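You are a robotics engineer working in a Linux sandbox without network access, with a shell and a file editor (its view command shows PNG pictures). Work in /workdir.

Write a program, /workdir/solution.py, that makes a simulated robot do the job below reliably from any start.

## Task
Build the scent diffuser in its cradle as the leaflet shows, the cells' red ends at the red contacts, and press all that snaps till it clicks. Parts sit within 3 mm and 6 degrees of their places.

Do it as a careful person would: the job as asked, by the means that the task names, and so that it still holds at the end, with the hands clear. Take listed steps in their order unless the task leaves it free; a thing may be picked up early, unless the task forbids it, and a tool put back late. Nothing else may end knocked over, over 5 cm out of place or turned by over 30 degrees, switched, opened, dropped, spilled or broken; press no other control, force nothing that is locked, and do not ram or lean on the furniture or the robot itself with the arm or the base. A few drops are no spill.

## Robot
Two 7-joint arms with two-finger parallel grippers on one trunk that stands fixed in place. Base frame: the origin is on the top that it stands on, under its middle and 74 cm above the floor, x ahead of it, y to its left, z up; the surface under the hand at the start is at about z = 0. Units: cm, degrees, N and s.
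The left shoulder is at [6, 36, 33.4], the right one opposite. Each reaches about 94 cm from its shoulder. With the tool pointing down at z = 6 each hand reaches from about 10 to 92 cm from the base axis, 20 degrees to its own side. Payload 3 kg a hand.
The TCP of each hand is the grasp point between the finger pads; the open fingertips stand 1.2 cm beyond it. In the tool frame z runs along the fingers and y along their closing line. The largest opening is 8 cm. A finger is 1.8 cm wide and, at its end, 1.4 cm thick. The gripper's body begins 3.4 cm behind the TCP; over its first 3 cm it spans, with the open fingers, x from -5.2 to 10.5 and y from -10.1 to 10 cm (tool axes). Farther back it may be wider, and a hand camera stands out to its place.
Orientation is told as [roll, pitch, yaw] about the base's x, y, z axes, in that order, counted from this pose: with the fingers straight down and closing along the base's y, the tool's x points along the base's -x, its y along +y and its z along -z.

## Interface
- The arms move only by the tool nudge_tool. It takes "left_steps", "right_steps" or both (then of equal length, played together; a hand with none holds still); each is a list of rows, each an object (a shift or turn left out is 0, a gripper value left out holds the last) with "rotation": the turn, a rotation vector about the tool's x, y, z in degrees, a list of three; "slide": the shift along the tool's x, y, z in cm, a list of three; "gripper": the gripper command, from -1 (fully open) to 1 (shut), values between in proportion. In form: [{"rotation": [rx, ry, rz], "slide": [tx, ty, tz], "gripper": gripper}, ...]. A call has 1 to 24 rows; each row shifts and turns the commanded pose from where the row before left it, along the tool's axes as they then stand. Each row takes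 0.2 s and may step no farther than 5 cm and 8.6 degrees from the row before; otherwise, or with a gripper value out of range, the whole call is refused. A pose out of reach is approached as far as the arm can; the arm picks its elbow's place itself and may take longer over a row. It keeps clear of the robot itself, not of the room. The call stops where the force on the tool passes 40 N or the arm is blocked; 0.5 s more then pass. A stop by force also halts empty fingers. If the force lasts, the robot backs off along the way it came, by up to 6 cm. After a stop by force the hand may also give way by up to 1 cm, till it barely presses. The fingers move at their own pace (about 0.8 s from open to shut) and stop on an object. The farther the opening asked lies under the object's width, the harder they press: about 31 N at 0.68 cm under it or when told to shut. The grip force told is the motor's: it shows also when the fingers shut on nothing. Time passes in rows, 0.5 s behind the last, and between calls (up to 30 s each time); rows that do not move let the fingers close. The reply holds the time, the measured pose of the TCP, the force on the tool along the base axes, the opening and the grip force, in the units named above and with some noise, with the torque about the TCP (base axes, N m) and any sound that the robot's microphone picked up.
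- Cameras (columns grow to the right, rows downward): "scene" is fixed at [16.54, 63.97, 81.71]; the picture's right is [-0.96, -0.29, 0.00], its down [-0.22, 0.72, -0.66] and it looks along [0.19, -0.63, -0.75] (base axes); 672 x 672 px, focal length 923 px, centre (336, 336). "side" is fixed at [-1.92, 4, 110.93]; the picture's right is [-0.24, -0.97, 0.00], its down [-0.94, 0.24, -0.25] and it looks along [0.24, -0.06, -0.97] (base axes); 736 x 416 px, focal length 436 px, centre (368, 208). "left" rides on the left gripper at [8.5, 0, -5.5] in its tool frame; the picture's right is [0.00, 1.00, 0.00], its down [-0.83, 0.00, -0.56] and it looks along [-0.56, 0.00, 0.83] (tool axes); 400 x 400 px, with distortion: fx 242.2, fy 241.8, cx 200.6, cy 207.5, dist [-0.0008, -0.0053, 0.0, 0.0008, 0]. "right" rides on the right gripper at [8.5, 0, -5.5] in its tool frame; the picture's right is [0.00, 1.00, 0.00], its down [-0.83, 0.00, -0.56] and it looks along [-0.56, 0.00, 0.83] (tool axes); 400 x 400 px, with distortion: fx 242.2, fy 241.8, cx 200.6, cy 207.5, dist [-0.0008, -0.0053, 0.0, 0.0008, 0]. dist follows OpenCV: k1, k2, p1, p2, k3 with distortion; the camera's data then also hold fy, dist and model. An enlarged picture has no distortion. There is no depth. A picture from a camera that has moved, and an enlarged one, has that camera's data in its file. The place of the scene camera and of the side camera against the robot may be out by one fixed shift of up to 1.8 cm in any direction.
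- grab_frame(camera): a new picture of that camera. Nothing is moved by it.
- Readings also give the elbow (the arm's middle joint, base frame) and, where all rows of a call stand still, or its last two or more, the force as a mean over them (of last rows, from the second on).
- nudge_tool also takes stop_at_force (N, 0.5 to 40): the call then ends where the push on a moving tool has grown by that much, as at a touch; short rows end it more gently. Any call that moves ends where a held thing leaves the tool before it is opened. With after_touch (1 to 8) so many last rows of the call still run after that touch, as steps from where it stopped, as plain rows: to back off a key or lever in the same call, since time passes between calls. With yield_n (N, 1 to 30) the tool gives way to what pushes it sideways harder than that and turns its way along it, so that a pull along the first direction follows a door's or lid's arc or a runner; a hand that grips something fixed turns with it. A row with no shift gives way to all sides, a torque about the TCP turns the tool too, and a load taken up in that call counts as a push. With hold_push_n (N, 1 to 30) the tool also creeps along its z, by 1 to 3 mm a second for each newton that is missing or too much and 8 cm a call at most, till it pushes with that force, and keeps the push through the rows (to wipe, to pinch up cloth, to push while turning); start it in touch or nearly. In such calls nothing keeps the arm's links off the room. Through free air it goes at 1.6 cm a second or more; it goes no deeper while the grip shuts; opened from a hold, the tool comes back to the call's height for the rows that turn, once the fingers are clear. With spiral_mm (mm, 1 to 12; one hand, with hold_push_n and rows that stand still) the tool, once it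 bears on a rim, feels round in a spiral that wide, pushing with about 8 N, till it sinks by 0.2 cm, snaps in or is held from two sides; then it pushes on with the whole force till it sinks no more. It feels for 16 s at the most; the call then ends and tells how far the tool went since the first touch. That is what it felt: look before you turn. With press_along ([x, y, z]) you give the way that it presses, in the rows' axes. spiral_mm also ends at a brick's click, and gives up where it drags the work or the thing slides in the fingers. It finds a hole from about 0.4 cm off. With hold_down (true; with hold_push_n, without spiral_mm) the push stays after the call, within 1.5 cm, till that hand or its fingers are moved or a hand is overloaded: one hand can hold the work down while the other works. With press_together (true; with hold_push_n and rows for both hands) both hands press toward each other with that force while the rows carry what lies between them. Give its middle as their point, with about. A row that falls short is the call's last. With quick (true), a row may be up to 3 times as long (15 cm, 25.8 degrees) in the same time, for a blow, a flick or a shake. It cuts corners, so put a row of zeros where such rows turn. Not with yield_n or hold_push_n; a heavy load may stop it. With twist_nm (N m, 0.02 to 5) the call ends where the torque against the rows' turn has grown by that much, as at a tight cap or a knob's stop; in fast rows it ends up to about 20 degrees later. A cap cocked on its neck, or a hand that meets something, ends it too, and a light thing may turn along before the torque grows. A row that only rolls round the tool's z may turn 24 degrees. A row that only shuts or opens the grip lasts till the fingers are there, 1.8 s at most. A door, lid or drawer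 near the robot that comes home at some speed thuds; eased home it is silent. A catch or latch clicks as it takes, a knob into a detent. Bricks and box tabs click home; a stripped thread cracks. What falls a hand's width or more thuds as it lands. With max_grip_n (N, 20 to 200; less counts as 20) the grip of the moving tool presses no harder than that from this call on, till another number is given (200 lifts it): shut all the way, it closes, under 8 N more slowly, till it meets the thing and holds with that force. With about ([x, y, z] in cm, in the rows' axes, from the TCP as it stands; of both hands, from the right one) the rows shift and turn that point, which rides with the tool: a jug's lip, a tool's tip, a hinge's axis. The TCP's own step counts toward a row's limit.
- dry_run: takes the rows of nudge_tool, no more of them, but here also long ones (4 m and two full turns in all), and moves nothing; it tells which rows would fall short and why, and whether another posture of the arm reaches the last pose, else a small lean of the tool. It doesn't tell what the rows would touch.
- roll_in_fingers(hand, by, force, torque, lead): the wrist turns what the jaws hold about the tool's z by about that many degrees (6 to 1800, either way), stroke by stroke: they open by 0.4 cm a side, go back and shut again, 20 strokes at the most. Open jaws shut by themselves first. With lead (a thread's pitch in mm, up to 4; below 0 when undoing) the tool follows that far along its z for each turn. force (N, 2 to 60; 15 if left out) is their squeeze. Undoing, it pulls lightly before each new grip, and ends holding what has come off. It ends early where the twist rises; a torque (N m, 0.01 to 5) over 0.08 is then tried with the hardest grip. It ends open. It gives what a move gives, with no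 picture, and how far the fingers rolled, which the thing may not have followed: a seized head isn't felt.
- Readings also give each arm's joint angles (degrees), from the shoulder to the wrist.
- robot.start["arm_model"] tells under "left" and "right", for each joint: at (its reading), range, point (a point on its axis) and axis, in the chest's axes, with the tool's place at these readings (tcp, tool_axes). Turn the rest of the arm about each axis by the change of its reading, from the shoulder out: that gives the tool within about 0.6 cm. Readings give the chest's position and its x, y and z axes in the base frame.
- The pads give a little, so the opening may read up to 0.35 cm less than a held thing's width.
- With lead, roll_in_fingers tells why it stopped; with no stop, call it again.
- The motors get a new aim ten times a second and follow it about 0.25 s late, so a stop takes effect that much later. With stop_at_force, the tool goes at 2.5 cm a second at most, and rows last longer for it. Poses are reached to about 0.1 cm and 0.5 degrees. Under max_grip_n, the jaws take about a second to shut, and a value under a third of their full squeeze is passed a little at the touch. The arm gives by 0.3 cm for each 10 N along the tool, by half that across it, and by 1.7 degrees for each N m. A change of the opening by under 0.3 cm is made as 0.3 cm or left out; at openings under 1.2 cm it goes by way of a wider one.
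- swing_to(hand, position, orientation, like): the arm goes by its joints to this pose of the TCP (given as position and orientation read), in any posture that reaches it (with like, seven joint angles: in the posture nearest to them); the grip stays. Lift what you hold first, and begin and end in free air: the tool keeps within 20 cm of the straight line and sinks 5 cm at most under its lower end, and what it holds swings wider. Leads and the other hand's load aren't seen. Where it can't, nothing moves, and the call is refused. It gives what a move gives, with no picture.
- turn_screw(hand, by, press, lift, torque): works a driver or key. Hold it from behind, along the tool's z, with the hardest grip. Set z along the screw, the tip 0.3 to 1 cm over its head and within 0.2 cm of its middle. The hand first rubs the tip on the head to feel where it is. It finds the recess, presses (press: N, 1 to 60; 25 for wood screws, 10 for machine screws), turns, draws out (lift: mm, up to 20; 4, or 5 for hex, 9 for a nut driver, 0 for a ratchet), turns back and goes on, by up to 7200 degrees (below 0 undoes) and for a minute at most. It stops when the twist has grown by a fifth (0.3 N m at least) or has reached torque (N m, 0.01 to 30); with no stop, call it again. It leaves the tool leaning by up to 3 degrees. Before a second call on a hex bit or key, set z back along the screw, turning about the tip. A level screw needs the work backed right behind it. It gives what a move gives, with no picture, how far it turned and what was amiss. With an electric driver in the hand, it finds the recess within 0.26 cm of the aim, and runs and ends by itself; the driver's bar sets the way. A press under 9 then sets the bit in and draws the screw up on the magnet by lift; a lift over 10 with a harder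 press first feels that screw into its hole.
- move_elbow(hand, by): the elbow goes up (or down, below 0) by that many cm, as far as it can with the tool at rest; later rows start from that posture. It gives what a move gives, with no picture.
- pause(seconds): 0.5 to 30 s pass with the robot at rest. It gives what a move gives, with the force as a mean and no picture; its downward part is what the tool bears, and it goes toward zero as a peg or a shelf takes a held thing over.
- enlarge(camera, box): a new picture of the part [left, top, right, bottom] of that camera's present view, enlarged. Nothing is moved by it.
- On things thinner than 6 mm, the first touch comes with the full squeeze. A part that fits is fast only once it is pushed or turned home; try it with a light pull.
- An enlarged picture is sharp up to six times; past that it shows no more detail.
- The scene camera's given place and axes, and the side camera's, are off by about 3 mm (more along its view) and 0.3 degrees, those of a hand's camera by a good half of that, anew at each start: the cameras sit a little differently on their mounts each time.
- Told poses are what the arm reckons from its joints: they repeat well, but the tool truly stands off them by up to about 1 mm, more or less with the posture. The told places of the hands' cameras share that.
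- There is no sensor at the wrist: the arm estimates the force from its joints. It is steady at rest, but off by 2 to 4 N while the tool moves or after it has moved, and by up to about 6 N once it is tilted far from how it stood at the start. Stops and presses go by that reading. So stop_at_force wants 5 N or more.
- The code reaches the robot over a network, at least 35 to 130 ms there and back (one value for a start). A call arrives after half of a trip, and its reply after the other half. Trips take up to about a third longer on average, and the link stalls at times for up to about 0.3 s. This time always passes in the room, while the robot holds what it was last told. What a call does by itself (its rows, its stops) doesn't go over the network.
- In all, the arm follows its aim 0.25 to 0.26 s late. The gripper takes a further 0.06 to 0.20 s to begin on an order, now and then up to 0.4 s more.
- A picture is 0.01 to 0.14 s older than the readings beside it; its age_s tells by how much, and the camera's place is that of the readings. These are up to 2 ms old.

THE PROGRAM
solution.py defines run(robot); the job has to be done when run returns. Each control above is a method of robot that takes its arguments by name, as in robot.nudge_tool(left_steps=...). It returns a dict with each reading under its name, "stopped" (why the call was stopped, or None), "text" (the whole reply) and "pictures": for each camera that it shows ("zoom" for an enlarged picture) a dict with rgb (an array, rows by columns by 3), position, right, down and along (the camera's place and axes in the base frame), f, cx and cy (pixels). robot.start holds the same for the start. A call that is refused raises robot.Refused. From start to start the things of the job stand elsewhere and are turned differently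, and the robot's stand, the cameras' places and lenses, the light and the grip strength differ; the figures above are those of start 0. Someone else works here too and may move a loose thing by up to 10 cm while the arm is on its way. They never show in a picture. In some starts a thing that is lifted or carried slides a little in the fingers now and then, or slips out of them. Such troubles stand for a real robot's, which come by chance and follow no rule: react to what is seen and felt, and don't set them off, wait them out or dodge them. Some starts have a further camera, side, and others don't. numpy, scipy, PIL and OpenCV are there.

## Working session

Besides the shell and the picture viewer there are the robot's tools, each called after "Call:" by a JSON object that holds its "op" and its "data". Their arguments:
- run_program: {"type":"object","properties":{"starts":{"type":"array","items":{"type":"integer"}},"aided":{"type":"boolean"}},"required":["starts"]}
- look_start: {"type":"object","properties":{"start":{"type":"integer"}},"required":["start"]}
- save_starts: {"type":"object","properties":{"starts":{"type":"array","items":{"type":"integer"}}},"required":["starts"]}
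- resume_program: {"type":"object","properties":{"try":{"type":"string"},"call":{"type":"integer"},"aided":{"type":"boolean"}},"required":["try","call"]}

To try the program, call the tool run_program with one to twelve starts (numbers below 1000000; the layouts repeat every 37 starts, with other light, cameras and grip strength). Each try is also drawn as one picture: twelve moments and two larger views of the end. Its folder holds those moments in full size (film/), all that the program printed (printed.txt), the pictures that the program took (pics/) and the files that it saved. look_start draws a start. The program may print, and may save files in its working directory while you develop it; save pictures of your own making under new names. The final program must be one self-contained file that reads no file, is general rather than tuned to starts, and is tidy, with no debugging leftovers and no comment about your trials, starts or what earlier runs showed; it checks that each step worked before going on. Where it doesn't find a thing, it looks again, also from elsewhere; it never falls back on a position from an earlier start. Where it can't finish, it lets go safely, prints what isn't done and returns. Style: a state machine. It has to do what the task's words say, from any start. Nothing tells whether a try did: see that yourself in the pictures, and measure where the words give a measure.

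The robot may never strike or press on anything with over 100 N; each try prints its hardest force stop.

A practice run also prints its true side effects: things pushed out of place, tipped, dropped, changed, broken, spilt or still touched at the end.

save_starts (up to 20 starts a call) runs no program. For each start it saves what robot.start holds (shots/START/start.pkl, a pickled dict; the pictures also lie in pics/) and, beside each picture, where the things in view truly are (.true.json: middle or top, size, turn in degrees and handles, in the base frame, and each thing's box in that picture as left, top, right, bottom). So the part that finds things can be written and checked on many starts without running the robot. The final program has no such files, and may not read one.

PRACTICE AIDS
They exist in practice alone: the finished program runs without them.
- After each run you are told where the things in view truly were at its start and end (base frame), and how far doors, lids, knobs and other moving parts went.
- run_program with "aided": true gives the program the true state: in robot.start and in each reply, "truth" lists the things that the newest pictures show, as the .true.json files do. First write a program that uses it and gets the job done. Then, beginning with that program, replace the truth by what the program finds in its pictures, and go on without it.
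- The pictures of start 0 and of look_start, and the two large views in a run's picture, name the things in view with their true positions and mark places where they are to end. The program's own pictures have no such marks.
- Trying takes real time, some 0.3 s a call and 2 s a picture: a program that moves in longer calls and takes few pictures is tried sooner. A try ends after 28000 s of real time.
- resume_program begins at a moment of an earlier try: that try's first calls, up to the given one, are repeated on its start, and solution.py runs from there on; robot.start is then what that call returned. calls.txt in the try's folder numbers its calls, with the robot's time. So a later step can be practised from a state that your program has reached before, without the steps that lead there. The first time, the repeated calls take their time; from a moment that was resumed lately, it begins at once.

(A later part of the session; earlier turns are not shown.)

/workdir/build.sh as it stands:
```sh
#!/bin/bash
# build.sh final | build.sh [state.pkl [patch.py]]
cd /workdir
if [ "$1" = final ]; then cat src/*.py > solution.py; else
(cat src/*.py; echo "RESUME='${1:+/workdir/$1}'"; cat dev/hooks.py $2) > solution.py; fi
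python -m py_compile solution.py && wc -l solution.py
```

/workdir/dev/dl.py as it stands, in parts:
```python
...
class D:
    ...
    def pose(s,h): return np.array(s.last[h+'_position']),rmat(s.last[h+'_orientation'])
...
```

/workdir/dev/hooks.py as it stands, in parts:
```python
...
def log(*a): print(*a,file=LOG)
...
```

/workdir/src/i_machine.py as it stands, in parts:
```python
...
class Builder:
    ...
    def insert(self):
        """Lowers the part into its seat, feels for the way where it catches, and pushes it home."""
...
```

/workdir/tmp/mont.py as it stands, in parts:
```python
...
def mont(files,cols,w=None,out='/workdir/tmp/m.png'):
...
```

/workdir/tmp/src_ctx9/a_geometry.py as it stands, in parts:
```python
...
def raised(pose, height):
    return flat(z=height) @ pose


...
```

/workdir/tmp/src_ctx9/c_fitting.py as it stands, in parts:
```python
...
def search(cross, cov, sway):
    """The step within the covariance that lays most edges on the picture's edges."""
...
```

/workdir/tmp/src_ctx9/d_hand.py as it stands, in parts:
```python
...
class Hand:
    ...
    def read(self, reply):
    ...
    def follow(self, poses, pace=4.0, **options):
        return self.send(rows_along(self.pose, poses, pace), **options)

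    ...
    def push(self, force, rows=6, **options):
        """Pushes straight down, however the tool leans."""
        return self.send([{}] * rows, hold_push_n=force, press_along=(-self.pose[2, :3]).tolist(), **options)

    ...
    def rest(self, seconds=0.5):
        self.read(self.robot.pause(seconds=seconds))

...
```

```bash
cd /workdir && cut -c1-260 runs/041_start88/log.txt | grep -v "^     #" | tail -n +4
```

```text
rest [29.5  -5.4   2.22] [ -0.5 -16.2  90.2] F [-0.3 -0.9  0.2] T [-0.01 -0.01 -0.1 ] [  3.7  34.7  51.9 155.1  55.6 -19.5 -98.8] [ 28. -28.  57.] None
push [29.57 -5.43  2.13] [ -0.5 -16.2  90.2] F [ 0.1 -0.4  0.3] T [ 0.01 -0.05 -0.03] [  3.6  35.   51.8 155.1  55.2 -19.7 -98.8] [ 28. -28.  56.] stopped in row 3 (right hand): the force on the tool passed its limit 
push [29.52 -5.44  2.05] [ -0.1 -16.2  90. ] F [ 1.   2.  -3.4] T [0.08 0.17 0.2 ] [  3.7  34.9  51.7 155.   55.5 -19.2 -98.9] [ 28. -28.  56.] stopped in row 2 (right hand): the force on the tool passed its limit 
push [29.52 -5.41  2.18] [ -0.3 -16.2  90.2] F [0.  0.3 0.1] T [ 0.02 -0.09  0.06] [  3.7  34.8  51.8 155.1  55.4 -19.4 -98.7] [ 28. -28.  56.] stopped in row 3 (right hand): the force on the tool passed its limit 
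push [29.53 -5.45  2.08] [ -0.4 -16.2  90.2] F [ 1.6  0.9 -0.1] T [ 0.31 -0.01  0.25] [  3.7  35.   51.7 155.   55.2 -19.7 -98.8] [ 28. -28.  56.] stopped in row 1 (right hand): the force on the tool passed its limit 
rest [29.48 -5.45  2.07] [ -0.4 -16.2  90.2] F [-0.4  0.5 -0.8] T [ 0.06 -0.09  0.05] [  3.6  35.2  51.8 155.1  55.1 -19.9 -98.7] [ 28. -28.  56.] None
rest [29.49 -5.44  2.07] [ -0.5 -16.2  90.2] F [ 0.2 -0.2 -0.5] T [ 0.03 -0.07  0.08] [  3.6  35.2  51.9 155.1  55.1 -19.9 -98.7] [ 28. -28.  56.] None
rest [29.49 -5.44  2.07] [ -0.5 -16.2  90.2] F [ 0.2 -0.1 -0.4] T [ 0.02 -0.07  0.08] [  3.6  35.2  51.9 155.1  55.1 -19.9 -98.7] [ 28. -28.  56.] None
up [29.48 -5.48  5.03] [ -0.4 -16.2  90.1] F [-0.3 -0.8 -1.2] T [ 0.11 -0.01  0.06] [  4.4  24.8  53.2 157.1  58.9 -11.9 -97.1] [ 23. -28.  60.] None
elbow -4 [29.5  -5.45  5.03] [ -0.5 -16.2  90.2] F [-0.7  0.2 -0.4] T [-0.22 -0.08 -0.11] [  -5.1   37.    64.2  149.9   84.3  -22.9 -126.9] [ 29. -30.  57.] None
elbow -4 [29.49 -5.46  5.02] [ -0.5 -16.2  90.2] F [ 0.6 -0.6 -1.1] T [-0.05  0.12 -0.01] [ -10.6   46.2   69.2  149.    83.1  -31.7 -130.5] [ 32. -33.  53.] None
elbow -4 [29.49 -5.46  5.02] [ -0.5 -16.2  90.2] F [ 0.5 -0.6 -1.2] T [-0.06  0.12 -0.01] [ -10.6   46.1   69.2  149.    83.1  -31.6 -130.4] [ 32. -33.  53.] None
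elbow -4 [29.49 -5.46  5.02] [ -0.5 -16.2  90.2] F [ 0.5 -0.6 -1.1] T [-0.05  0.12 -0.01] [ -10.6   46.1   69.2  149.    83.1  -31.6 -130.4] [ 32. -33.  53.] None
elbow -4 [29.49 -5.46  5.02] [ -0.5 -16.2  90.2] F [ 0.5 -0.6 -1.1] T [-0.06  0.12 -0.01] [ -10.6   46.1   69.2  149.    83.1  -31.6 -130.4] [ 32. -33.  53.] None
elbow 30 [29.48 -5.48  5.03] [ -0.5 -16.3  90.1] F [-0.3 -0.5 -0.7] T [ 0.02  0.03 -0.08] [  5.3  22.2  47.  161.6  29.8 -11.4 -71.7] [ 22. -28.  60.] None
== step 0 chassis call 17 t 137 real 19
END todo 17 call 17 t 137 real 19
cpu 0.413259347 MB 85
```

```bash
cd /workdir && cat > dev/p_sing.py <<'E'
def patch(b):
    G['state']='x'; h=b.hand=b.hands[1]; r=h.robot
    def say(tag):
        R=h.reply; log(tag,h.pose[:3,3],'F',np.array(R['right_wrist_force']),'T',np.array(R['right_wrist_torque']),h.opening,str(R['stopped'])[:100])
    p0=h.pose; say('start')
    for k in range(8):
        h.follow([raised(p0,-.06*(k+1))],.03); s=h.reply['stopped']; h.rest(); say(f'down {k} {s}')
        if s: break
    h.follow([raised(p0,2.5)],1); say('up'); h.push(10,3); say('air push'); log(h.reply['text'][:900])
    h.follow([raised(p0,0)],.3); say('back')
    cv2.imwrite('v_hand.png',r.grab_frame(camera='right')['pictures']['right']['rgb'][...,::-1])
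    sc=r.grab_frame(camera='scene')['pictures']['scene']; cv2.imwrite('v_scene.png',sc['rgb'][...,::-1])
    cv2.imwrite('v_left.png',r.grab_frame(camera='left')['pictures']['left']['rgb'][...,::-1])
    h.push(4,6); say('push 4'); h.push(6,6); say('push 6'); log(h.reply['text'][:900])
    def stop(): pass
    return stop
E
./build.sh runs/039_start88/state_51.pkl dev/p_sing.py
```

```text
2194 solution.py
```

Call:
{"op": "resume_program", "data": {"try": "039_start88", "call": 102}}

```text
start 88: the program ran to its end; ended at 137 s after 19 calls; force stops 3, the hardest at 81 N; side effects: df chassis is still touched; picture: runs/042_start88/film.png
truly, at the start (base frame, cm): diffuser chassis middle [18.6, 20.3, 1.6], turned -75.0 degrees; small fan middle [43.6, -20.5, 0.5], turned 100.0 degrees; circuit board middle [50.4, -1.0, 1.4], turned 29.0 degrees; filter pad middle [58.0, -38.4, 0.5], turned -151.0 degrees; scented tube bundle middle [40.0, -38.6, 3.4], turned 90.0 degrees; fan retainer middle [44.8, 1.2, 0.5], turned 61.0 degrees; fan retainer middle [35.9, 29.2, 0.5], turned -88.0 degrees; battery cell middle [39.8, 1.7, 0.7], turned -74.0 degrees; battery cell middle [49.1, 15.7, 0.7], turned -177.0 degrees; diffuser cover middle [32.5, -28.5, 1.7], turned -95.0 degrees; battery hatch middle [36.8, 15.6, 0.8], turned 6.0 degrees; speed knob middle [30.3, 17.5, 0.8], turned 104.0 degrees; green key cap middle [38.9, -32.7, 0.6], turned -141.0 degrees; red key cap middle [22.7, -0.6, 0.6], turned -171.0 degrees; turret cup middle [19.7, -30.7, 1.7], turned -172.0 degrees; clear sleeve middle [51.5, -29.3, 2.8], turned 166.0 degrees
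truly, at the end (base frame, cm): diffuser chassis middle [29.5, -6.0, 2.2], turned -90.0 degrees; small fan middle [43.6, -20.5, 0.5], turned 100.0 degrees; circuit board middle [50.4, -1.0, 1.4], turned 29.0 degrees; filter pad middle [58.0, -38.4, 0.5], turned -151.0 degrees; scented tube bundle middle [40.0, -38.6, 3.4], turned 90.0 degrees; fan retainer middle [44.8, 1.2, 0.5], turned 61.0 degrees; fan retainer middle [35.9, 29.2, 0.5], turned -88.0 degrees; battery cell middle [39.8, 1.7, 0.7], turned -74.0 degrees; battery cell middle [49.1, 15.7, 0.7], turned -177.0 degrees; diffuser cover middle [32.5, -28.5, 1.7], turned -95.0 degrees; battery hatch middle [36.8, 15.6, 0.8], turned 6.0 degrees; speed knob middle [30.3, 17.5, 0.8], turned 104.0 degrees; green key cap middle [38.9, -32.7, 0.6], turned -141.0 degrees; red key cap middle [22.7, -0.6, 0.6], turned -171.0 degrees; turret cup middle [19.7, -30.7, 1.7], turned -172.0 degrees; clear sleeve middle [51.5, -29.3, 2.8], turned 166.0 degrees
```

```bash
cd /workdir && cut -c1-330 runs/042_start88/log.txt | grep -v "^     #" | grep -v "^left\|^chest"; python - <<'E'
import sys; sys.path.insert(0,'/workdir/tmp'); from mont import mont; import cv2
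mont([cv2.imread(f'/workdir/runs/042_start88/v_{n}.png') for n in ('hand','scene')],2,560)
E
```

```text
start [29.5  -5.39  2.23] F [-0.7 -1.  -1.2] T [ 0.05 -0.02 -0.1 ] 5.73 None
down 0 None [29.49 -5.41  2.21] F [0.4 0.  3.2] T [ 0.12 -0.19  0.09] 5.73 None
down 1 None [29.5  -5.43  2.13] F [ 0.1 -1.5  0.1] T [ 0.05 -0.04 -0.13] 5.73 None
down 2 None [29.53 -5.37  2.04] F [ 2.  -0.8  0.2] T [ 0.07  0.22 -0.01] 5.73 None
down 3 None [29.52 -5.39  2.07] F [-0.4 -0.6 -1.1] T [-0.12  0.02 -0.16] 5.73 None
down 4 stopped in row 3 (right hand): the force on the tool passed its limit at 60 N (the readings are from after the stop); the commanded pose is now the measured one [29.53 -5.36  2.09] F [0.6 0.9 0.5] T [-0.18  0.04  0.07] 5.73 None
up [29.54 -5.4   4.72] F [ 0.2 -1.  -1.4] T [ 0.02  0.04 -0.22] 5.73 None
air push [29.47 -5.38  3.78] F [0.  0.5 0.1] T [-0.29 -0.09  0.09] 5.73 None
time_s: 131.9
right_position: [29.47, -5.38, 3.78]
right_orientation: [-0.5, -16.2, 90.2]
right_wrist_force: [0.0, 0.5, 0.1]
right_mean force: [0.27, -0.59, -0.36]
right_wrist_torque: [-0.29, -0.09, 0.09]
right_gripper_width: 5.73
right_grasp_force: 36.0
right_joint angles: [4.1, 29.3, 52.6, 156.3, 57.2, -15.5, -97.6]
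right_elbow: [25.3, -27.99, 58.47]
right joints allow a turn about the tool's z of: [240.0, -230.0]
stops so far: 1, the hardest at 60 N
back [29.53 -5.36  2.22] F [ 0.2  0.  -1.8] T [ 0.06  0.01 -0.01] 5.73 None
push 4 [29.52 -5.44  2.14] F [-1.2 -0.8 -1.4] T [0.21 0.07 0.07] 5.73 stopped in row 4 (right hand): the force on the tool passed its limit at 47 N (the readings are from
push 6 [29.53 -5.41  2.15] F [ 0.9 -0.8 -2.5] T [-0.07  0.02  0.05] 5.75 stopped in row 4 (right hand): the force on the tool passed its limit at 81 N (the readings are from
time_s: 136.8
right_position: [29.53, -5.41, 2.15]
right_orientation: [-0.3, -16.3, 90.1]
right_wrist_force: [0.9, -0.8, -2.5]
right_mean force: [0.08, -1.18, 1.43]
right_wrist_torque: [-0.07, 0.02, 0.05]
right_gripper_width: 5.75
right_grasp_force: 36.7
right_joint angles: [3.9, 34.5, 51.4, 155.3, 54.1, -19.1, -97.5]
right_elbow: [27.7, -28.11, 56.51]
right joints allow a turn about the tool's z of: [240.0, -230.0]
stops so far: 3, the hardest at 81 N
stopped in row 
== step 0 chassis call 18 t 137 real 21
END todo 17 call 18 t 137 real 21
cpu 0.479314316 MB 90
```

View /workdir/tmp/m.png

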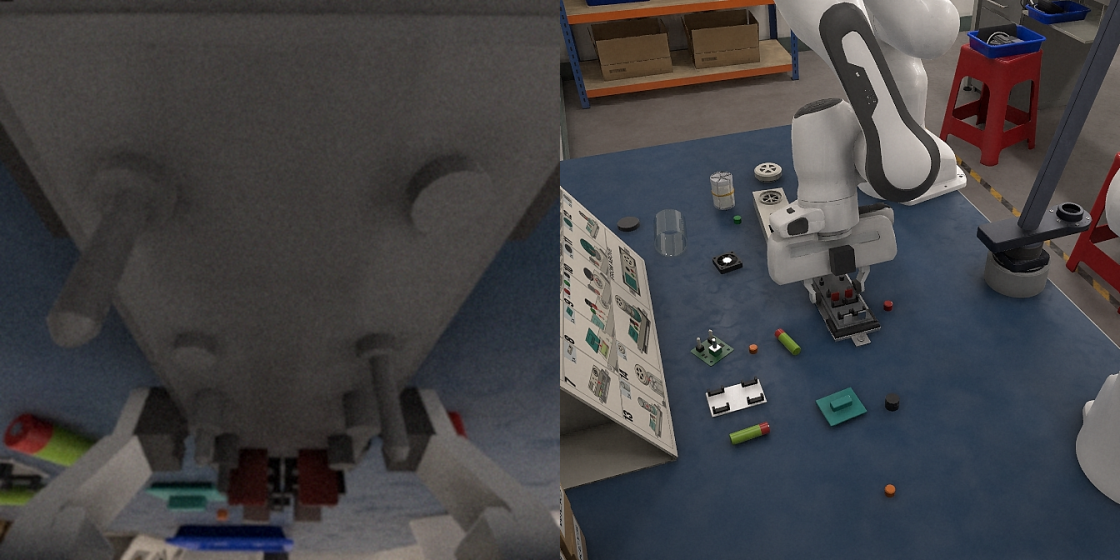

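```bash
cd /workdir && python - <<'E'
import glob,re
import numpy as np
seen=0
for f in sorted(glob.glob('runs/03[0139]_*/log.txt')):
    L=open(f).read().split('== step')
    for s in L:
        if s.startswith(' 5 cell'):
            ev=[l for l in s.split('\n') if l.startswith('     #') and 'off[' in l]
            out=[]
            for l in ev:
                o=np.array(re.search(r'off\[([^]]*)\]',l)[1].split(),float); F=np.array(re.search(r'F\[([^]]*)\]',l)[1].split(),float)
                p=re.search(r'push (\d+)',l); out.append(f"{'p'+p[1] if p else 't'}:{o[2]:.2f}"+('*' if 'heard' in l else '')+(f'(Fy{F[1]:.0f})' if abs(F[1])>3.5 else ''))
            print(f[5:-8].replace('start',''),*out,end=' | '); seen+=1
            if seen%3==0: print()
E
echo; grep -h -B1 "didn't get round" runs/03*/log.txt | cut -c1-170 | head; python - <<'E'
import sys; sys.path.insert(0,'/workdir/tmp'); from mont import mont; import cv2,glob
mont([cv2.imread(glob.glob(f'/workdir/runs/039_start96/f{n}_*.jpg')[0]) for n in ('045','044')],2,640)
E
```

```text
030_39 t:0.47 p8:0.43 p12:0.10 p8:0.10 p15:0.08 p21:-0.09* | 030_42 t:0.39 p8:0.38 p12:-0.04* | 030_43 t:0.40 p8:0.39 p12:0.03* | 
030_44 t:0.43 p8:0.36(Fy-4) p12:-0.02* | 030_49 t:0.39 p8:0.38 p12:-0.08* | 030_56 t:0.31 p8:-0.02* | 
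030_57 t:0.44 p8:0.03* | 030_65 t:0.42 p8:0.40 p12:0.05* | 031_102 t:0.41 p8:0.30 p12:-0.08* | 
031_61 t:0.48 p8:0.42 p12:0.01* | 031_62 t:0.39 p8:0.38 p12:-0.06* | 031_63 t:0.28 p8:-0.01* | 
031_64 t:-0.06* | 031_67 t:0.47 p8:0.37(Fy-5) p12:-0.02* | 031_68 t:0.47 p8:0.36 p12:-0.02* | 
031_79 t:0.48 p8:0.47 p12:0.15(Fy-8) p8:0.13(Fy-7) p15:-0.03*(Fy-4) | 033_100 t:0.46 p8:0.45(Fy4) p12:0.04* | 033_101 t:0.36 p8:0.01* t:-0.18 | 
033_105 t:0.46 p8:0.45 p12:-0.02* | 033_116 t:0.48 p8:0.25 p8:0.24 p15:0.03* | 033_74 t:0.43 p8:0.42 p12:-0.01* | 
033_75 t:0.44 p8:0.44 p12:-0.01* | 033_77 t:0.60 p8:0.58 p12:0.11* | 033_78 t:0.53 p8:0.43 p12:0.04* | 
039_82 t:0.50 p8:0.04* | 039_83 t:1.12 p8:0.59(Fy-5) p12:-0.01* | 039_84 t:0.39 p8:0.37 p12:0.00* | 
039_85 t:0.46 p8:0.45 p12:0.00* | 039_87 t:0.43 p8:0.42 p12:-0.08* | 039_88 t:1.00 p8:0.50(Fy-6) p12:0.02* | 
039_89 t:0.48 p8:0.42 p12:0.01* | 039_90 t:0.42 p8:0.36(Fy-4) p12:-0.04* | 039_91 t:0.44 p8:0.03* | 
039_92 t:0.42 p8:0.41 p12:-0.01* | 039_95 t:0.06* | 039_96 t:0.51 p8:0.50(Fy6) p12:0.42 | 

    031_board_approach_at s0.67 n563 p1 d[ 0.04  0.03 -0.07 -0.01  0.02  0.18]
  !! grasp: the fingers didn't get round the part call 345 t 376 (array([24.35, 46.17,  5.16]), 3.9, [64.6, -2.6, -95.1, 173.8, -20.5, 28.4, 0.6])
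--
    091_knob_approach_at s0.53 n180 p1 d[-0.24 -0.    0.04  0.05 -0.03 -0.  ]
  !! grasp: the fingers didn't get round the part call 883 t 866 (array([ 20.11, -28.8 ,   5.66]), 2.59, [46.3, 54.1, 33.8, 88.1, -10.4, 56.6, 62.8])
--
    092_knob_approach_at s0.52 n180 p1 d[-0.24 -0.02  0.02  0.04  0.02 -0.  ]
  !! grasp: the fingers didn't get round the part call 947 t 950 (array([ 20.09, -26.83,   4.43]), 6.6, [14.5, 95.9, 81.7, 93.4, -75.1, 75.6, 104.7])
--
       > 15 nudge grasp [ 20.19 -28.86   4.99] [ 0 54 90] [103  17 -43 169 -20  48 -13]
```

View /workdir/tmp/m.png

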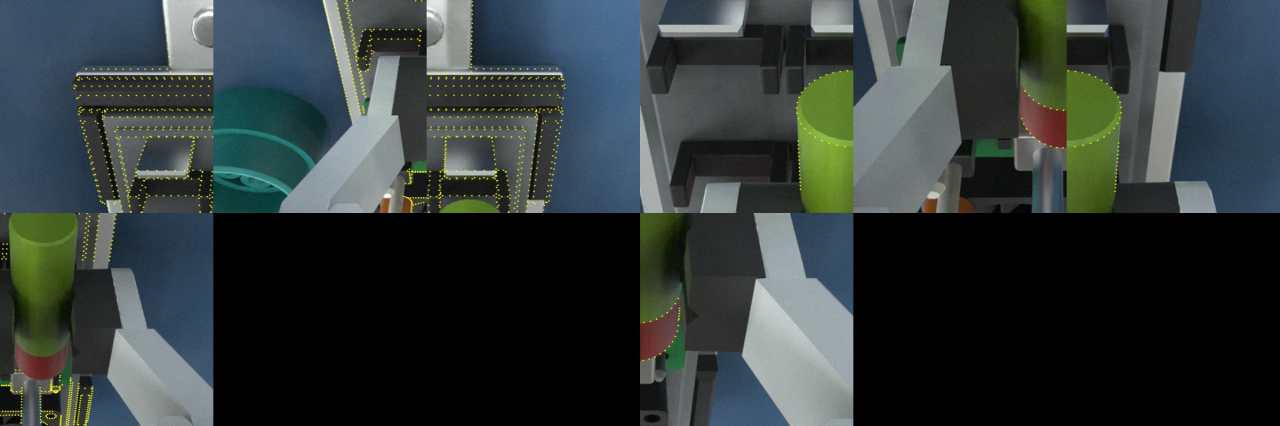

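```bash
cd /workdir && wc -l src/*.py && cat build.sh && cat src/i_machine.py
```

```text
  242 src/a_geometry.py
  159 src/b_shapes.py
  167 src/c_fitting.py
  230 src/d_hand.py
  145 src/e_kit.py
  204 src/f_finding.py
  151 src/g_bench.py
  244 src/h_planning.py
  505 src/i_machine.py
 2047 total
#!/bin/bash
# build.sh final | build.sh [state.pkl [patch.py]]
cd /workdir
if [ "$1" = final ]; then cat src/*.py > solution.py; else
(cat src/*.py; echo "RESUME='${1:+/workdir/$1}'"; cat dev/hooks.py $2) > solution.py; fi
python -m py_compile solution.py && wc -l solution.py

# ----------------------------------------------------------------------------
# The job as a state machine
# ----------------------------------------------------------------------------

PARKING = (38, 65, 44)   # distance and outward bearing from the shoulder, height
SURVEYS = [              # rounds of views: distance from the shoulder, height, lean and outward bearings
    (38, 48, 16, (-50, -15, 20, 55)),
    (46, 38, 4, (-65, -35, -5, 25, 55)),
]
PATIENCE = 60            # for one step; a plan uses up 1 of it and a mishap 4
GOOD_FIT = 0.33          # the share of a shape's edges that has to show
SURE_RATING = 0.12       # of a thing in a survey
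LOWEST_WRIST = 14.0      # below this the forearm comes near the table
FREE_AIR = 32.0          # above all that stands on the table
WRIGGLES = [np.array([x, y, z, *tilt, 0]) for x, y in itertools.product((-2.5, 0, 2.5), repeat=2) for z in (0.4, 2.5)
            for tilt in [(0, 0), (6, 0), (-6, 0), (0, 6), (0, -6)]]
LONG_PARTS = (CHASSIS, COVER)


class Mishap(Exception):
    """Something did not go as expected."""


class NoWay(Mishap):
    """The arm can't work at this tool pose; nothing has changed on the table."""

    def __init__(self, pose, reason="no way to the place"):
        super().__init__(reason)
        self.pose = pose


def expect(fact, otherwise):
    if not fact:
        raise Mishap(otherwise)


class Builder:
    """Each state is a method that does its part, checks it and returns the next state."""

    def __init__(self, robot):
        self.hands = [Hand(robot, side) for side in ("left", "right")]
        self.hand = None          # the hand at work
        self.bench = Bench()
        self.todo = list(LEAFLET)
        self.silent = []          # parts that sit in their seats, but were not heard to click
        self.step = LEAFLET[0]    # the next of the leaflet, or the trial of the sleeve
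        self.patience = PATIENCE
        self.presses = 0
        self.pickup = None
        self.held = None          # the pose of the part in the tool frame
        self.destination = None
        self.seat = None          # where the last look showed the seat
        self.may_be_seated = False

    def planner(self):
        return Planner(self.bench, self.hands, self.step)

    def forget_shunned(self):
        for hand in self.hands:
            hand.shunned.clear()

    # Moving about

    @staticmethod
    def parking(hand):
        distance, bearing, height = PARKING
        return hand.pose_at(distance, bearing * hand.outward, height)

    def put_to_work(self, hand):
        if self.hand not in (None, hand):
            self.park()
        self.hand = hand

    def park(self):
        """Takes the hand at work out of the way, with its arm in an easy posture."""
        hand, place = self.hand, self.parking(self.hand)
        while not self.take_a_way([place]) and hand.pose[2, 3] < FREE_AIR:
            self.work_up_to(hand.pose[2, 3] + 5)
        hand.unwind(place)

    def boxes(self):
        boxes = hand_boxes(self.hand.opening)
        if self.held is None:
            return boxes
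        load = carry(self.held, self.step.kind.shape.skin)
        return np.array([*boxes, (load.min(0), load.max(0))])

    def clear_above(self, pose, margin):
        """The lowest pose, from this one up, that has the margin round the hand; else the one with most room."""
        near, poses = self.bench.surroundings([pose[:3, 3]]), [raised(pose, height) for height in range(12)]
        return max(poses, key=lambda pose: min(near.gap(self.boxes(), pose), margin))

    def take_a_way(self, goals, then=()):
        """Goes to the first of the goals that has a clear way, and from which the arm could go on through then."""
        hand, floor = self.hand, 8.5 if self.held is None else CARRYING_HEIGHT
        hand.move_elbow(30)
        for goal in goals:
            for legs in itertools.islice(ways(self.bench, hand, goal, self.boxes(), floor), 0, 30, 5):
                if hand.can_follow([hand.pose, *sum(legs, []), *then]):
                    for leg in legs:
                        expect(hand.follow(leg, 4.0 if self.held is None else 3.0), "the hand was stopped on its way")
                    if (apart(hand.pose, goal) < (1.0, 4.0)).all():
                        return True
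                    break
        return False

    def travel(self, goals, work):
        """Goes to one of the goals, to work from there at the pose; a barred way may be open from the parking place."""
        for last_try in (False, True):
            parked = apart(self.hand.pose, self.parking(self.hand))[0] < 3
            if self.take_a_way(goals, work):
                return
            if apart(self.hand.pose, self.parking(self.hand))[0] > 3:
                self.park()
            if parked or last_try:
                raise NoWay(work[-1])

    def work_up_to(self, height):
        """Gains height by short steps toward free air, each clear and one that a cramped arm can make."""
        hand, boxes = self.hand, self.boxes()
        for attempt in range(16):
            if hand.pose[2, 3] > height - 0.5:
                return
            start, near = hand.pose, self.bench.surroundings([hand.pose[:3, 3]])
            free = hand.pose_at(48, hand.round_shoulder(start)[1], 45)[:3, 3]
            margin = min(0.5, near.gap(boxes, start)) - 0.05
            steps = sorted((shifted(start, step) for step in WRIGGLES),
                           key=lambda pose: np.linalg.norm(pose[:3, 3] - free) + 10 * hand.strain(pose))
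            clear = (pose for pose in steps if near.gap(boxes, pose) > margin and hand.can_follow([pose]))
            hand.follow([next(clear, start)], 1.0, stop_at_force=10)
            if apart(hand.pose, start)[0] < 0.5:
                hand.move_elbow(8 * (-1) ** attempt)
        raise Mishap("the arm is stuck")

    def lift(self, by, pace=1.5):
        height = self.hand.pose[2, 3] + by
        self.hand.rise(by, pace)
        self.work_up_to(height)

    def let_go(self, opening):
        self.hand.open_to(opening)
        self.held = None
        self.lift(4.0)
        self.hand.open_to(WIDE_OPEN)

    def way_in(self, height):
        """The pose this high over the grip: straight above it, or back along the fingers where that eases the arm."""
        tool, boxes = self.pickup.tool(), hand_boxes(self.pickup.opening())
        near, slant = self.bench.surroundings([tool[:3, 3]], self.pickup.thing), tool[:3, 2] / tool[2, 2]
        eases = self.hand.strain(raised(tool, 5)) > max(0.7, self.hand.strain(shifted(tool, 5 * slant)) + 0.04)
        margin = min(0.5, near.gap(boxes, tool)) - 0.05
        clear = eases and all(near.gap(boxes, shifted(tool, back * slant)) > margin for back in range(1, 7))
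        return shifted(tool, height * (slant if clear else UP))

    def tool_over_seat(self, height):
        return raised(self.seat @ inverse(self.held), height)

    def above_seat(self):
        """How far the held part still has to go."""
        return (self.hand.pose @ self.held)[2, 3] - self.seat[2, 3]

    # Looking

    def held_shape(self):
        return filter_shape(self.hand.opening) if self.step.kind is FILTER else self.step.kind.shape

    def blockers(self, tool):
        """What hides things from the camera of the hand at work, at this tool pose."""
        return [(hand_shape(self.hand.opening), tool)] + ([] if self.held is None else [(self.held_shape(), tool @ self.held)])

    def holding(self):
        if self.held is None or self.hand.dropped:
            return False
        return self.hand.opening > (self.step.kind.squashed or self.pickup.grip.width) - 0.6

    def look_at_held(self):
        """Finds the part in the fingers, also where it has slid; tells whether it shows."""
        expect(self.holding(), "the part is gone from the fingers")
        hand, shape, pose = self.hand, self.held_shape(), self.hand.pose @ self.held
        pictures = hand.photograph(carry(pose, shape.skin), 1.0)
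        spin = 1.5 if self.step.kind.period else 0.01
        firm = spread((0.1, 0.06, 0.04), (0.5, 0.7, spin), hand.pose[:3, :3])
        loose = spread((0.4, 0.06, 0.4), (0.7, 8, spin), hand.pose[:3, :3])
        fit = best_fit((fit_shape(shape, raised(pose, -sag), cov, pictures, [hand.body()])
                        for sag, cov in [(0, firm), (0, loose), (0.8, loose), (1.6, loose)]), lead=0.05)
        if fit.support > GOOD_FIT:
            self.held = inverse(hand.pose) @ fit.pose
        return fit.support > GOOD_FIT

    def holds_well(self):
        return self.look_at_held() and (apart(self.held @ self.pickup.grip.pose, np.eye(4)) < (0.6, 10)).all()

    def look_at(self, thing):
        """Finds a loose thing exactly."""
        hand, blockers = self.hand, self.blockers(self.hand.pose)
        props = props_under(thing, self.bench.fixtures)
        pictures = hand.photograph(np.vstack([other.points() for other in [thing, *props]]), 1.2)
        fitter = fit_propped if props else fit_resting
        fit = best_fit((fitter(thing.kind, thing.pose, doubt, pictures, blockers) for doubt in (0.25, 0.7)), lead=0.05)
        for prop in props:
            prop.pose = fit_resting(prop.kind, prop.pose, 0.2, pictures, [*blockers, (thing.kind.shape, fit.pose)]).pose
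        if fit.support < GOOD_FIT:
            self.bench.missed.append(Thing(thing.kind, thing.pose))
            raise Mishap(f"the {thing.kind.name} is not where it was")
        thing.pose = min(fit.pose @ thing.kind.twins, key=lambda pose: angle_between(pose[:3, 0], thing.pose[:3, 0]))

    def look_at_work(self, doubt):
        """Finds the work round the seat, and from it the seat."""
        hand, bench, assembly = self.hand, self.bench, self.bench.assembly()
        size = np.abs(self.step.kind.shape.skin).max() + 3.5
        points = assembly.skin[np.linalg.norm(assembly.skin - self.step.seat, axis=1) < size]
        pictures = hand.photograph(carry(bench.work, points), 0.2 + 2 * doubt, 3 if size > 10 else 2)
        cov = spread((doubt, doubt, 0.06), (0.12, 0.12, 3 * doubt))
        fit = fit_shape(assembly, bench.work, cov, pictures, self.blockers(hand.pose))
        if fit.support < GOOD_FIT:
            raise NoWay(self.tool_over_seat(0), "the work doesn't show")
        bench.work = flat(*fit.pose[:2, 3], CRADLE_FLOOR, heading(fit.pose[:3, 0]))
        self.seat = frame(carry(fit.pose, self.step.seat), bench.work[:3, :3]) @ self.destination.pose

    def looks_beside(self, over):
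        """A long part hides its seat: poses to the side of it, those first that show the work well and lie near."""
        def cost(tool):
            view = Picture(self.hand.lens, tool @ self.hand.mount, None)
            points = visible_edges(self.bench.assembly(), self.bench.work, view.eye, self.blockers(tool))[0]
            shown = view.shows(view.project(points)[0], 10).sum()
            return 100 / (1 + shown) + apart(tool, over)[0] / 15 + self.hand.strain(tool)

        return sorted((self.clear_above(over @ flat(0, side * by, -1), 1.0) for side in SIDES for by in (7.5, 10, 13)), key=cost)

    # The states: finding and fetching a part

    def prepare(self):
        for hand in self.hands:
            calibrated = hand.calibrate()
            hand.rise(38 - hand.pose[2, 3], 4.0)
            place = hand.round_shoulder(hand.pose)
            place[[0, 2]] = PARKING[0], PARKING[2]
            hand.follow([hand.pose_at(*place)])
            if not calibrated:
                hand.calibrate()
        self.hands[1].swing_high(self.parking(self.hands[1]))
        return self.survey

    def survey(self):
        """Looks over the whole table, again from elsewhere where a part doesn't show."""
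        bench, pictures = self.bench, []
        if self.hand:
            self.park()
        self.hand = None
        kinds = [step.kind for step in self.todo] + ([CRADLE, RACK] if bench.work is None else [])
        known = [] if bench.work is None else bench.placed() + bench.fixtures
        for distance, height, lean, bearings in SURVEYS:
            for hand in self.hands:
                for bearing in bearings:
                    hand.swing_high(hand.pose_at(distance, bearing * hand.outward, height, 0, 0, lean, 0))
                    pictures += hand.quarters()
                hand.swing_high(self.parking(hand))
            finder = Finder(pictures, Grid(flat(-10, -105), (95, 195), 0.25), bench.first_room)
            found = finder.find(kinds, known, bench.loose, bench.missed)
            if sum(thing.rating > SURE_RATING for thing in found) == len(kinds):
                break
        bench.note(found, Room(finder, known + found, self.hands))
        expect(bench.work is not None, "the cradle doesn't show")
        return self.plan

    def plan(self):
        if not self.todo:
            return self.finish
        bench, kind = self.bench, self.todo[0].kind
        self.patience -= 1
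        expect(self.patience >= 0, "this step has taken too many tries")
        self.step = TRIAL if kind is SLEEVE and bench.sleeve_needs_trial() else self.todo[0]
        on_table = sum(thing.rating > SURE_RATING for thing in bench.all_of(kind))
        if self.may_be_seated and on_table < sum(step.kind is kind for step in self.todo):
            return self.look_for
        expect(bench.all_of(self.step.kind), f"the {self.step.kind.name} doesn't show")
        pickup = self.planner().best_pickup(self.hand)
        if pickup is None:
            self.forget_shunned()
            raise Mishap("no way to take the part")
        self.pickup, self.may_be_seated = pickup, False
        return self.approach

    def approach(self):
        """Hovers over the part and finds it exactly."""
        self.put_to_work(self.pickup.hand)
        thing, planned = self.pickup.thing, self.pickup.tool()
        hover = self.way_in(thing.points()[:, 2].max() + FINGERTIP + 3 - planned[2, 3])
        self.travel([self.clear_above(hover, 0.8)], [planned])
        if self.hand.wrist_height(planned) < LOWEST_WRIST:
            self.park()
            raise NoWay(planned)
        self.look_at(thing)
        return self.grasp if (apart(planned, self.pickup.tool()) < (0.7, 8.0)).all() else self.plan

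    def grasp(self):
        hand, pickup, kind = self.hand, self.pickup, self.step.kind
        thing, tool = pickup.thing, pickup.tool()
        above = self.way_in(thing.points()[:, 2].max() + 2.0 - lowest_corners(hand_boxes(0), tool).min())
        hand.open_to(pickup.opening())
        there = hand.reach(above, within=0.05)
        if there:
            hand.follow([tool], 0.4, stop_at_force=8)
            there = apart(hand.pose, tool)[0] < 0.3 and hand.reach(tool, 1.0)
        if not there:
            self.let_go(pickup.opening())
            raise NoWay(tool, "the fingers didn't get round the part")
        hand.open_to(0, max_grip_n=kind.grip_force)
        hand.rest(1.0 if kind.squashed else 0.5)
        hand.clicked = hand.dropped = False
        self.held = inverse(hand.pose) @ raised(tool, -pickup.nudge.lift) @ inverse(pickup.grip.pose)
        self.bench.loose.remove(thing)
        if not (self.holding() and hand.opening < pickup.grip.width + 0.4):
            self.let_go(max(hand.opening, pickup.grip.width) + FINGER_PLAY)
            raise Mishap("the fingers didn't get the part")
        self.lift(2.0, 1.0)
        return self.carry

    def spare_place(self):
        staging = self.planner().staging(self.hand, self.pickup.grip, self.hand.pose[:3, 3])
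        return cheapest([staging], Destination(0, self.pickup.origin()))

    def carry(self):
        """Takes the part over its seat; where this grip won't do for that, to a place on the table."""
        hand, step = self.hand, self.step
        self.destination = Destination()
        if self.holds_well():
            self.destination = self.planner().destination(hand, self.pickup.grip, hand.pose[:3, 3])
        if not np.isfinite(self.destination.cost):
            self.destination = self.spare_place()
        if not self.destination.seat:
            return self.set_down
        self.seat = self.bench.seat(step) @ self.destination.pose
        over = self.tool_over_seat(step.depth + 2.0)
        self.travel(self.looks_beside(over) if step.kind in LONG_PARTS else [over], [over, self.tool_over_seat(step.let_go)])
        return self.try_on if step is TRIAL else self.align

    def set_down(self):
        """Stands the part on the table, to take it anew."""
        hand, place, self.may_be_seated = self.hand, self.destination.pose, False
        self.travel([raised(place @ inverse(self.held), 2.5)], [place @ inverse(self.held)])
        seen = self.look_at_held()
        if seen:
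            expect(hand.reach(raised(place @ inverse(self.held), 0.5), within=0.05), "the hand didn't get to the place")
        hand.follow([raised(place @ inverse(self.held), -0.15)], 0.15, stop_at_force=6)
        self.bench.loose.append(Thing(self.step.kind, place))
        self.let_go(self.pickup.grip.width + 2)
        return self.plan if seen else self.survey

    # The states: putting it in

    def resting_height(self, aside):
        """How high over its seat the held cap stays under a light push, this far to the side of it."""
        hand = self.hand
        over, down = (self.tool_over_seat(height) @ flat(y=aside) for height in (self.step.depth + 0.3, -0.3))
        expect(hand.reach(over), "the hand didn't get over the sleeve")
        hand.follow([down], 0.05, stop_at_force=5)
        hand.push(4)
        height = self.above_seat()
        hand.rise(self.step.depth + 0.3 - height, 0.5)
        return height

    def try_on(self):
        """Feels whether the cap meets a catch in the sleeve's upper end; the rim serves as the gauge."""
        bench, sleeve = self.bench, self.bench.all_of(SLEEVE)[0]
        expect(self.holds_well(), "the part has slid in the fingers")
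        self.look_at(sleeve)
        self.seat = frame(carry(sleeve.pose, TRIAL.seat), self.seat[:3, :3])
        rim = max(self.resting_height(side * 0.6) for side in SIDES)
        height = min(self.resting_height(0) for _ in range(2)) - rim + PLUG_LENGTH
        expect(abs(height) < 0.3, "the cap doesn't go into the sleeve")
        bench.note_trial(height)
        self.hand.rise(2.0)
        self.destination = Destination(0, self.pickup.origin())
        return self.set_down

    def align(self):
        hand, step, self.may_be_seated = self.hand, self.step, True
        expect(self.holds_well(), "the part has slid in the fingers")
        self.look_at_work(0.25 if step.kind is CHASSIS else 0.12)
        if step.kind in LONG_PARTS:
            expect(hand.follow([self.tool_over_seat(self.above_seat())], 2.0), "the hand was stopped over the work")
        expect(hand.reach(self.tool_over_seat(step.depth + 0.4)), "the hand didn't get over the seat")
        expect(self.holds_well(), "the part has slid in the fingers")
        if step.kind not in LONG_PARTS:
            self.look_at_work(0.05)
        expect(hand.reach(self.tool_over_seat(step.depth + 0.25)), "the hand didn't get over the seat")
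        return self.insert

    def insert(self):
        """Lowers the part into its seat, feels for the way where it catches, and pushes it home."""
        hand, step = self.hand, self.step
        if step.kind is FILTER or step.let_go:
            hand.follow([self.tool_over_seat(step.let_go)], 0.15, stop_at_force=8)
        else:
            hand.follow([self.tool_over_seat(-0.15)], 0.15, stop_at_force=8)
            expect(hand.clicked or self.holding(), "the part is gone from the fingers")
            if not hand.clicked and self.above_seat() > 0.3:
                hand.push(8)
            if not hand.clicked and self.above_seat() > 0.3:
                hand.push(12, spiral_mm=2)
            expect(hand.clicked or self.above_seat() < 0.3, "the part doesn't go in")
            for force in (8, 15, 21) if step.snaps else (10,):
                if not hand.clicked:
                    hand.push(force)
        self.let_go(self.pickup.grip.width + FINGER_PLAY)
        return self.press if step.snaps and not hand.clicked else self.check

    def press(self):
        """Presses the part with the fingertips, harder and harder, till it clicks."""
        hand, step = self.hand, self.step
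        top = step.kind.height if step.kind is not COVER else COVER_TOP
        tip = np.array([0.78 * np.clip(-10 * hand.pose[2, 0], -1, 1), 0, FINGERTIP])
        touch = frame(self.seat[:3, 3] + (top + step.let_go / 2) * UP, hand.pose[:3, :3]) @ frame(-tip)
        self.presses += 1
        hand.open_to(step.straddle)
        expect(hand.reach(raised(touch, 2.0)), "the hand didn't get over the part")
        hand.follow([touch], 0.3, stop_at_force=8)
        for force in (10, 18, 24, 30) if step.snaps else (10,):
            if not hand.clicked:
                hand.push(force)
        self.let_go(step.straddle)
        return self.check

    def look_for(self):
        """A part that was lost over the work and is nowhere on the table may have fallen into its seat."""
        self.may_be_seated = False
        self.put_to_work(self.pickup.hand)
        over = raised(self.seat @ self.pickup.grip.pose, self.step.depth + 4)
        self.travel([over], [over])
        return self.check

    def check(self):
        """Looks whether the part sits in its seat, and has it pressed again where it isn't home."""
        hand, step, bench = self.hand, self.step, self.bench
        pictures = hand.photograph(carry(self.seat, step.kind.shape.skin), 0.6)
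        spin = 1.5 if step.kind.period else 0.01
        fit = best_fit((fit_shape(step.kind.shape, raised(self.seat, proud), spread((0.08, 0.08, 0.2), (tilt, tilt, spin)),
                                  pictures, [hand.body(), (bench.assembly(), bench.work)])
                        for proud, tilt in [(0, 1.5), (0.5, 5)]), lead=0.08)
        expect(hand.clicked or fit.support > GOOD_FIT, "the part is not on its seat")
        seated = fit.pose[2, 3] - self.seat[2, 3] < 0.35 and angle_between(fit.pose[:3, 2], UP) < 6
        if not hand.clicked and (step.snaps or not seated) and self.presses < 2:
            return self.press
        expect(hand.clicked or seated, "the part doesn't sit right")
        if step.snaps and not hand.clicked:
            self.silent.append(step.kind.name)
        bench.built.append(Thing(step.kind, flat(*step.seat) @ self.destination.pose))
        self.todo.pop(0)
        self.patience, self.presses, self.may_be_seated = PATIENCE, 0, False
        self.forget_shunned()
        return self.plan

    # The states: mishaps and the end

    def after(self, mishap):
        """The state that deals with the mishap."""
        self.patience -= 1 if isinstance(mishap, NoWay) else 4
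        if self.patience < 0:
            return self.give_up
        if isinstance(mishap, NoWay):
            self.hand.shunned.append(mishap.pose)
            return self.plan if self.held is None else self.carry
        return self.survey if self.hand is None else self.recover

    def recover(self):
        hand = self.hand
        hand.rest()
        if self.holding():
            hand.follow([self.clear_above(hand.pose, 1.5)], 1.0)
            return self.carry
        self.let_go(hand.opening if self.held is None else max(hand.opening, self.pickup.grip.width) + FINGER_PLAY)
        return self.survey

    def give_up(self):
        """Puts down what the hand holds: on a free place, else straight below."""
        with suppress(Exception):
            if self.holding():
                self.destination = self.spare_place()
                self.set_down()
        with suppress(Exception):
            if self.held is not None:
                self.hand.follow([raised(self.hand.pose, -(self.hand.pose @ self.held)[2, 3])], 0.3, stop_at_force=6)
                self.let_go(self.pickup.grip.width + FINGER_PLAY)
        return self.finish

    def finish(self):
        with suppress(Exception):
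            if self.hand:
                self.park()
        if self.silent:
            print("Pressed hard, but not heard to click: " + ", ".join(self.silent))
        print("Not done: " + ", ".join(step.kind.name for step in self.todo) if self.todo else "The diffuser is built.")


def run(robot):
    builder = Builder(robot)
    state = builder.prepare
    while state:
        try:
            state = state()
        except Exception as mishap:
            print(f"{builder.step.kind.name}, {state.__name__}: {mishap}")
            state = builder.after(mishap)
```

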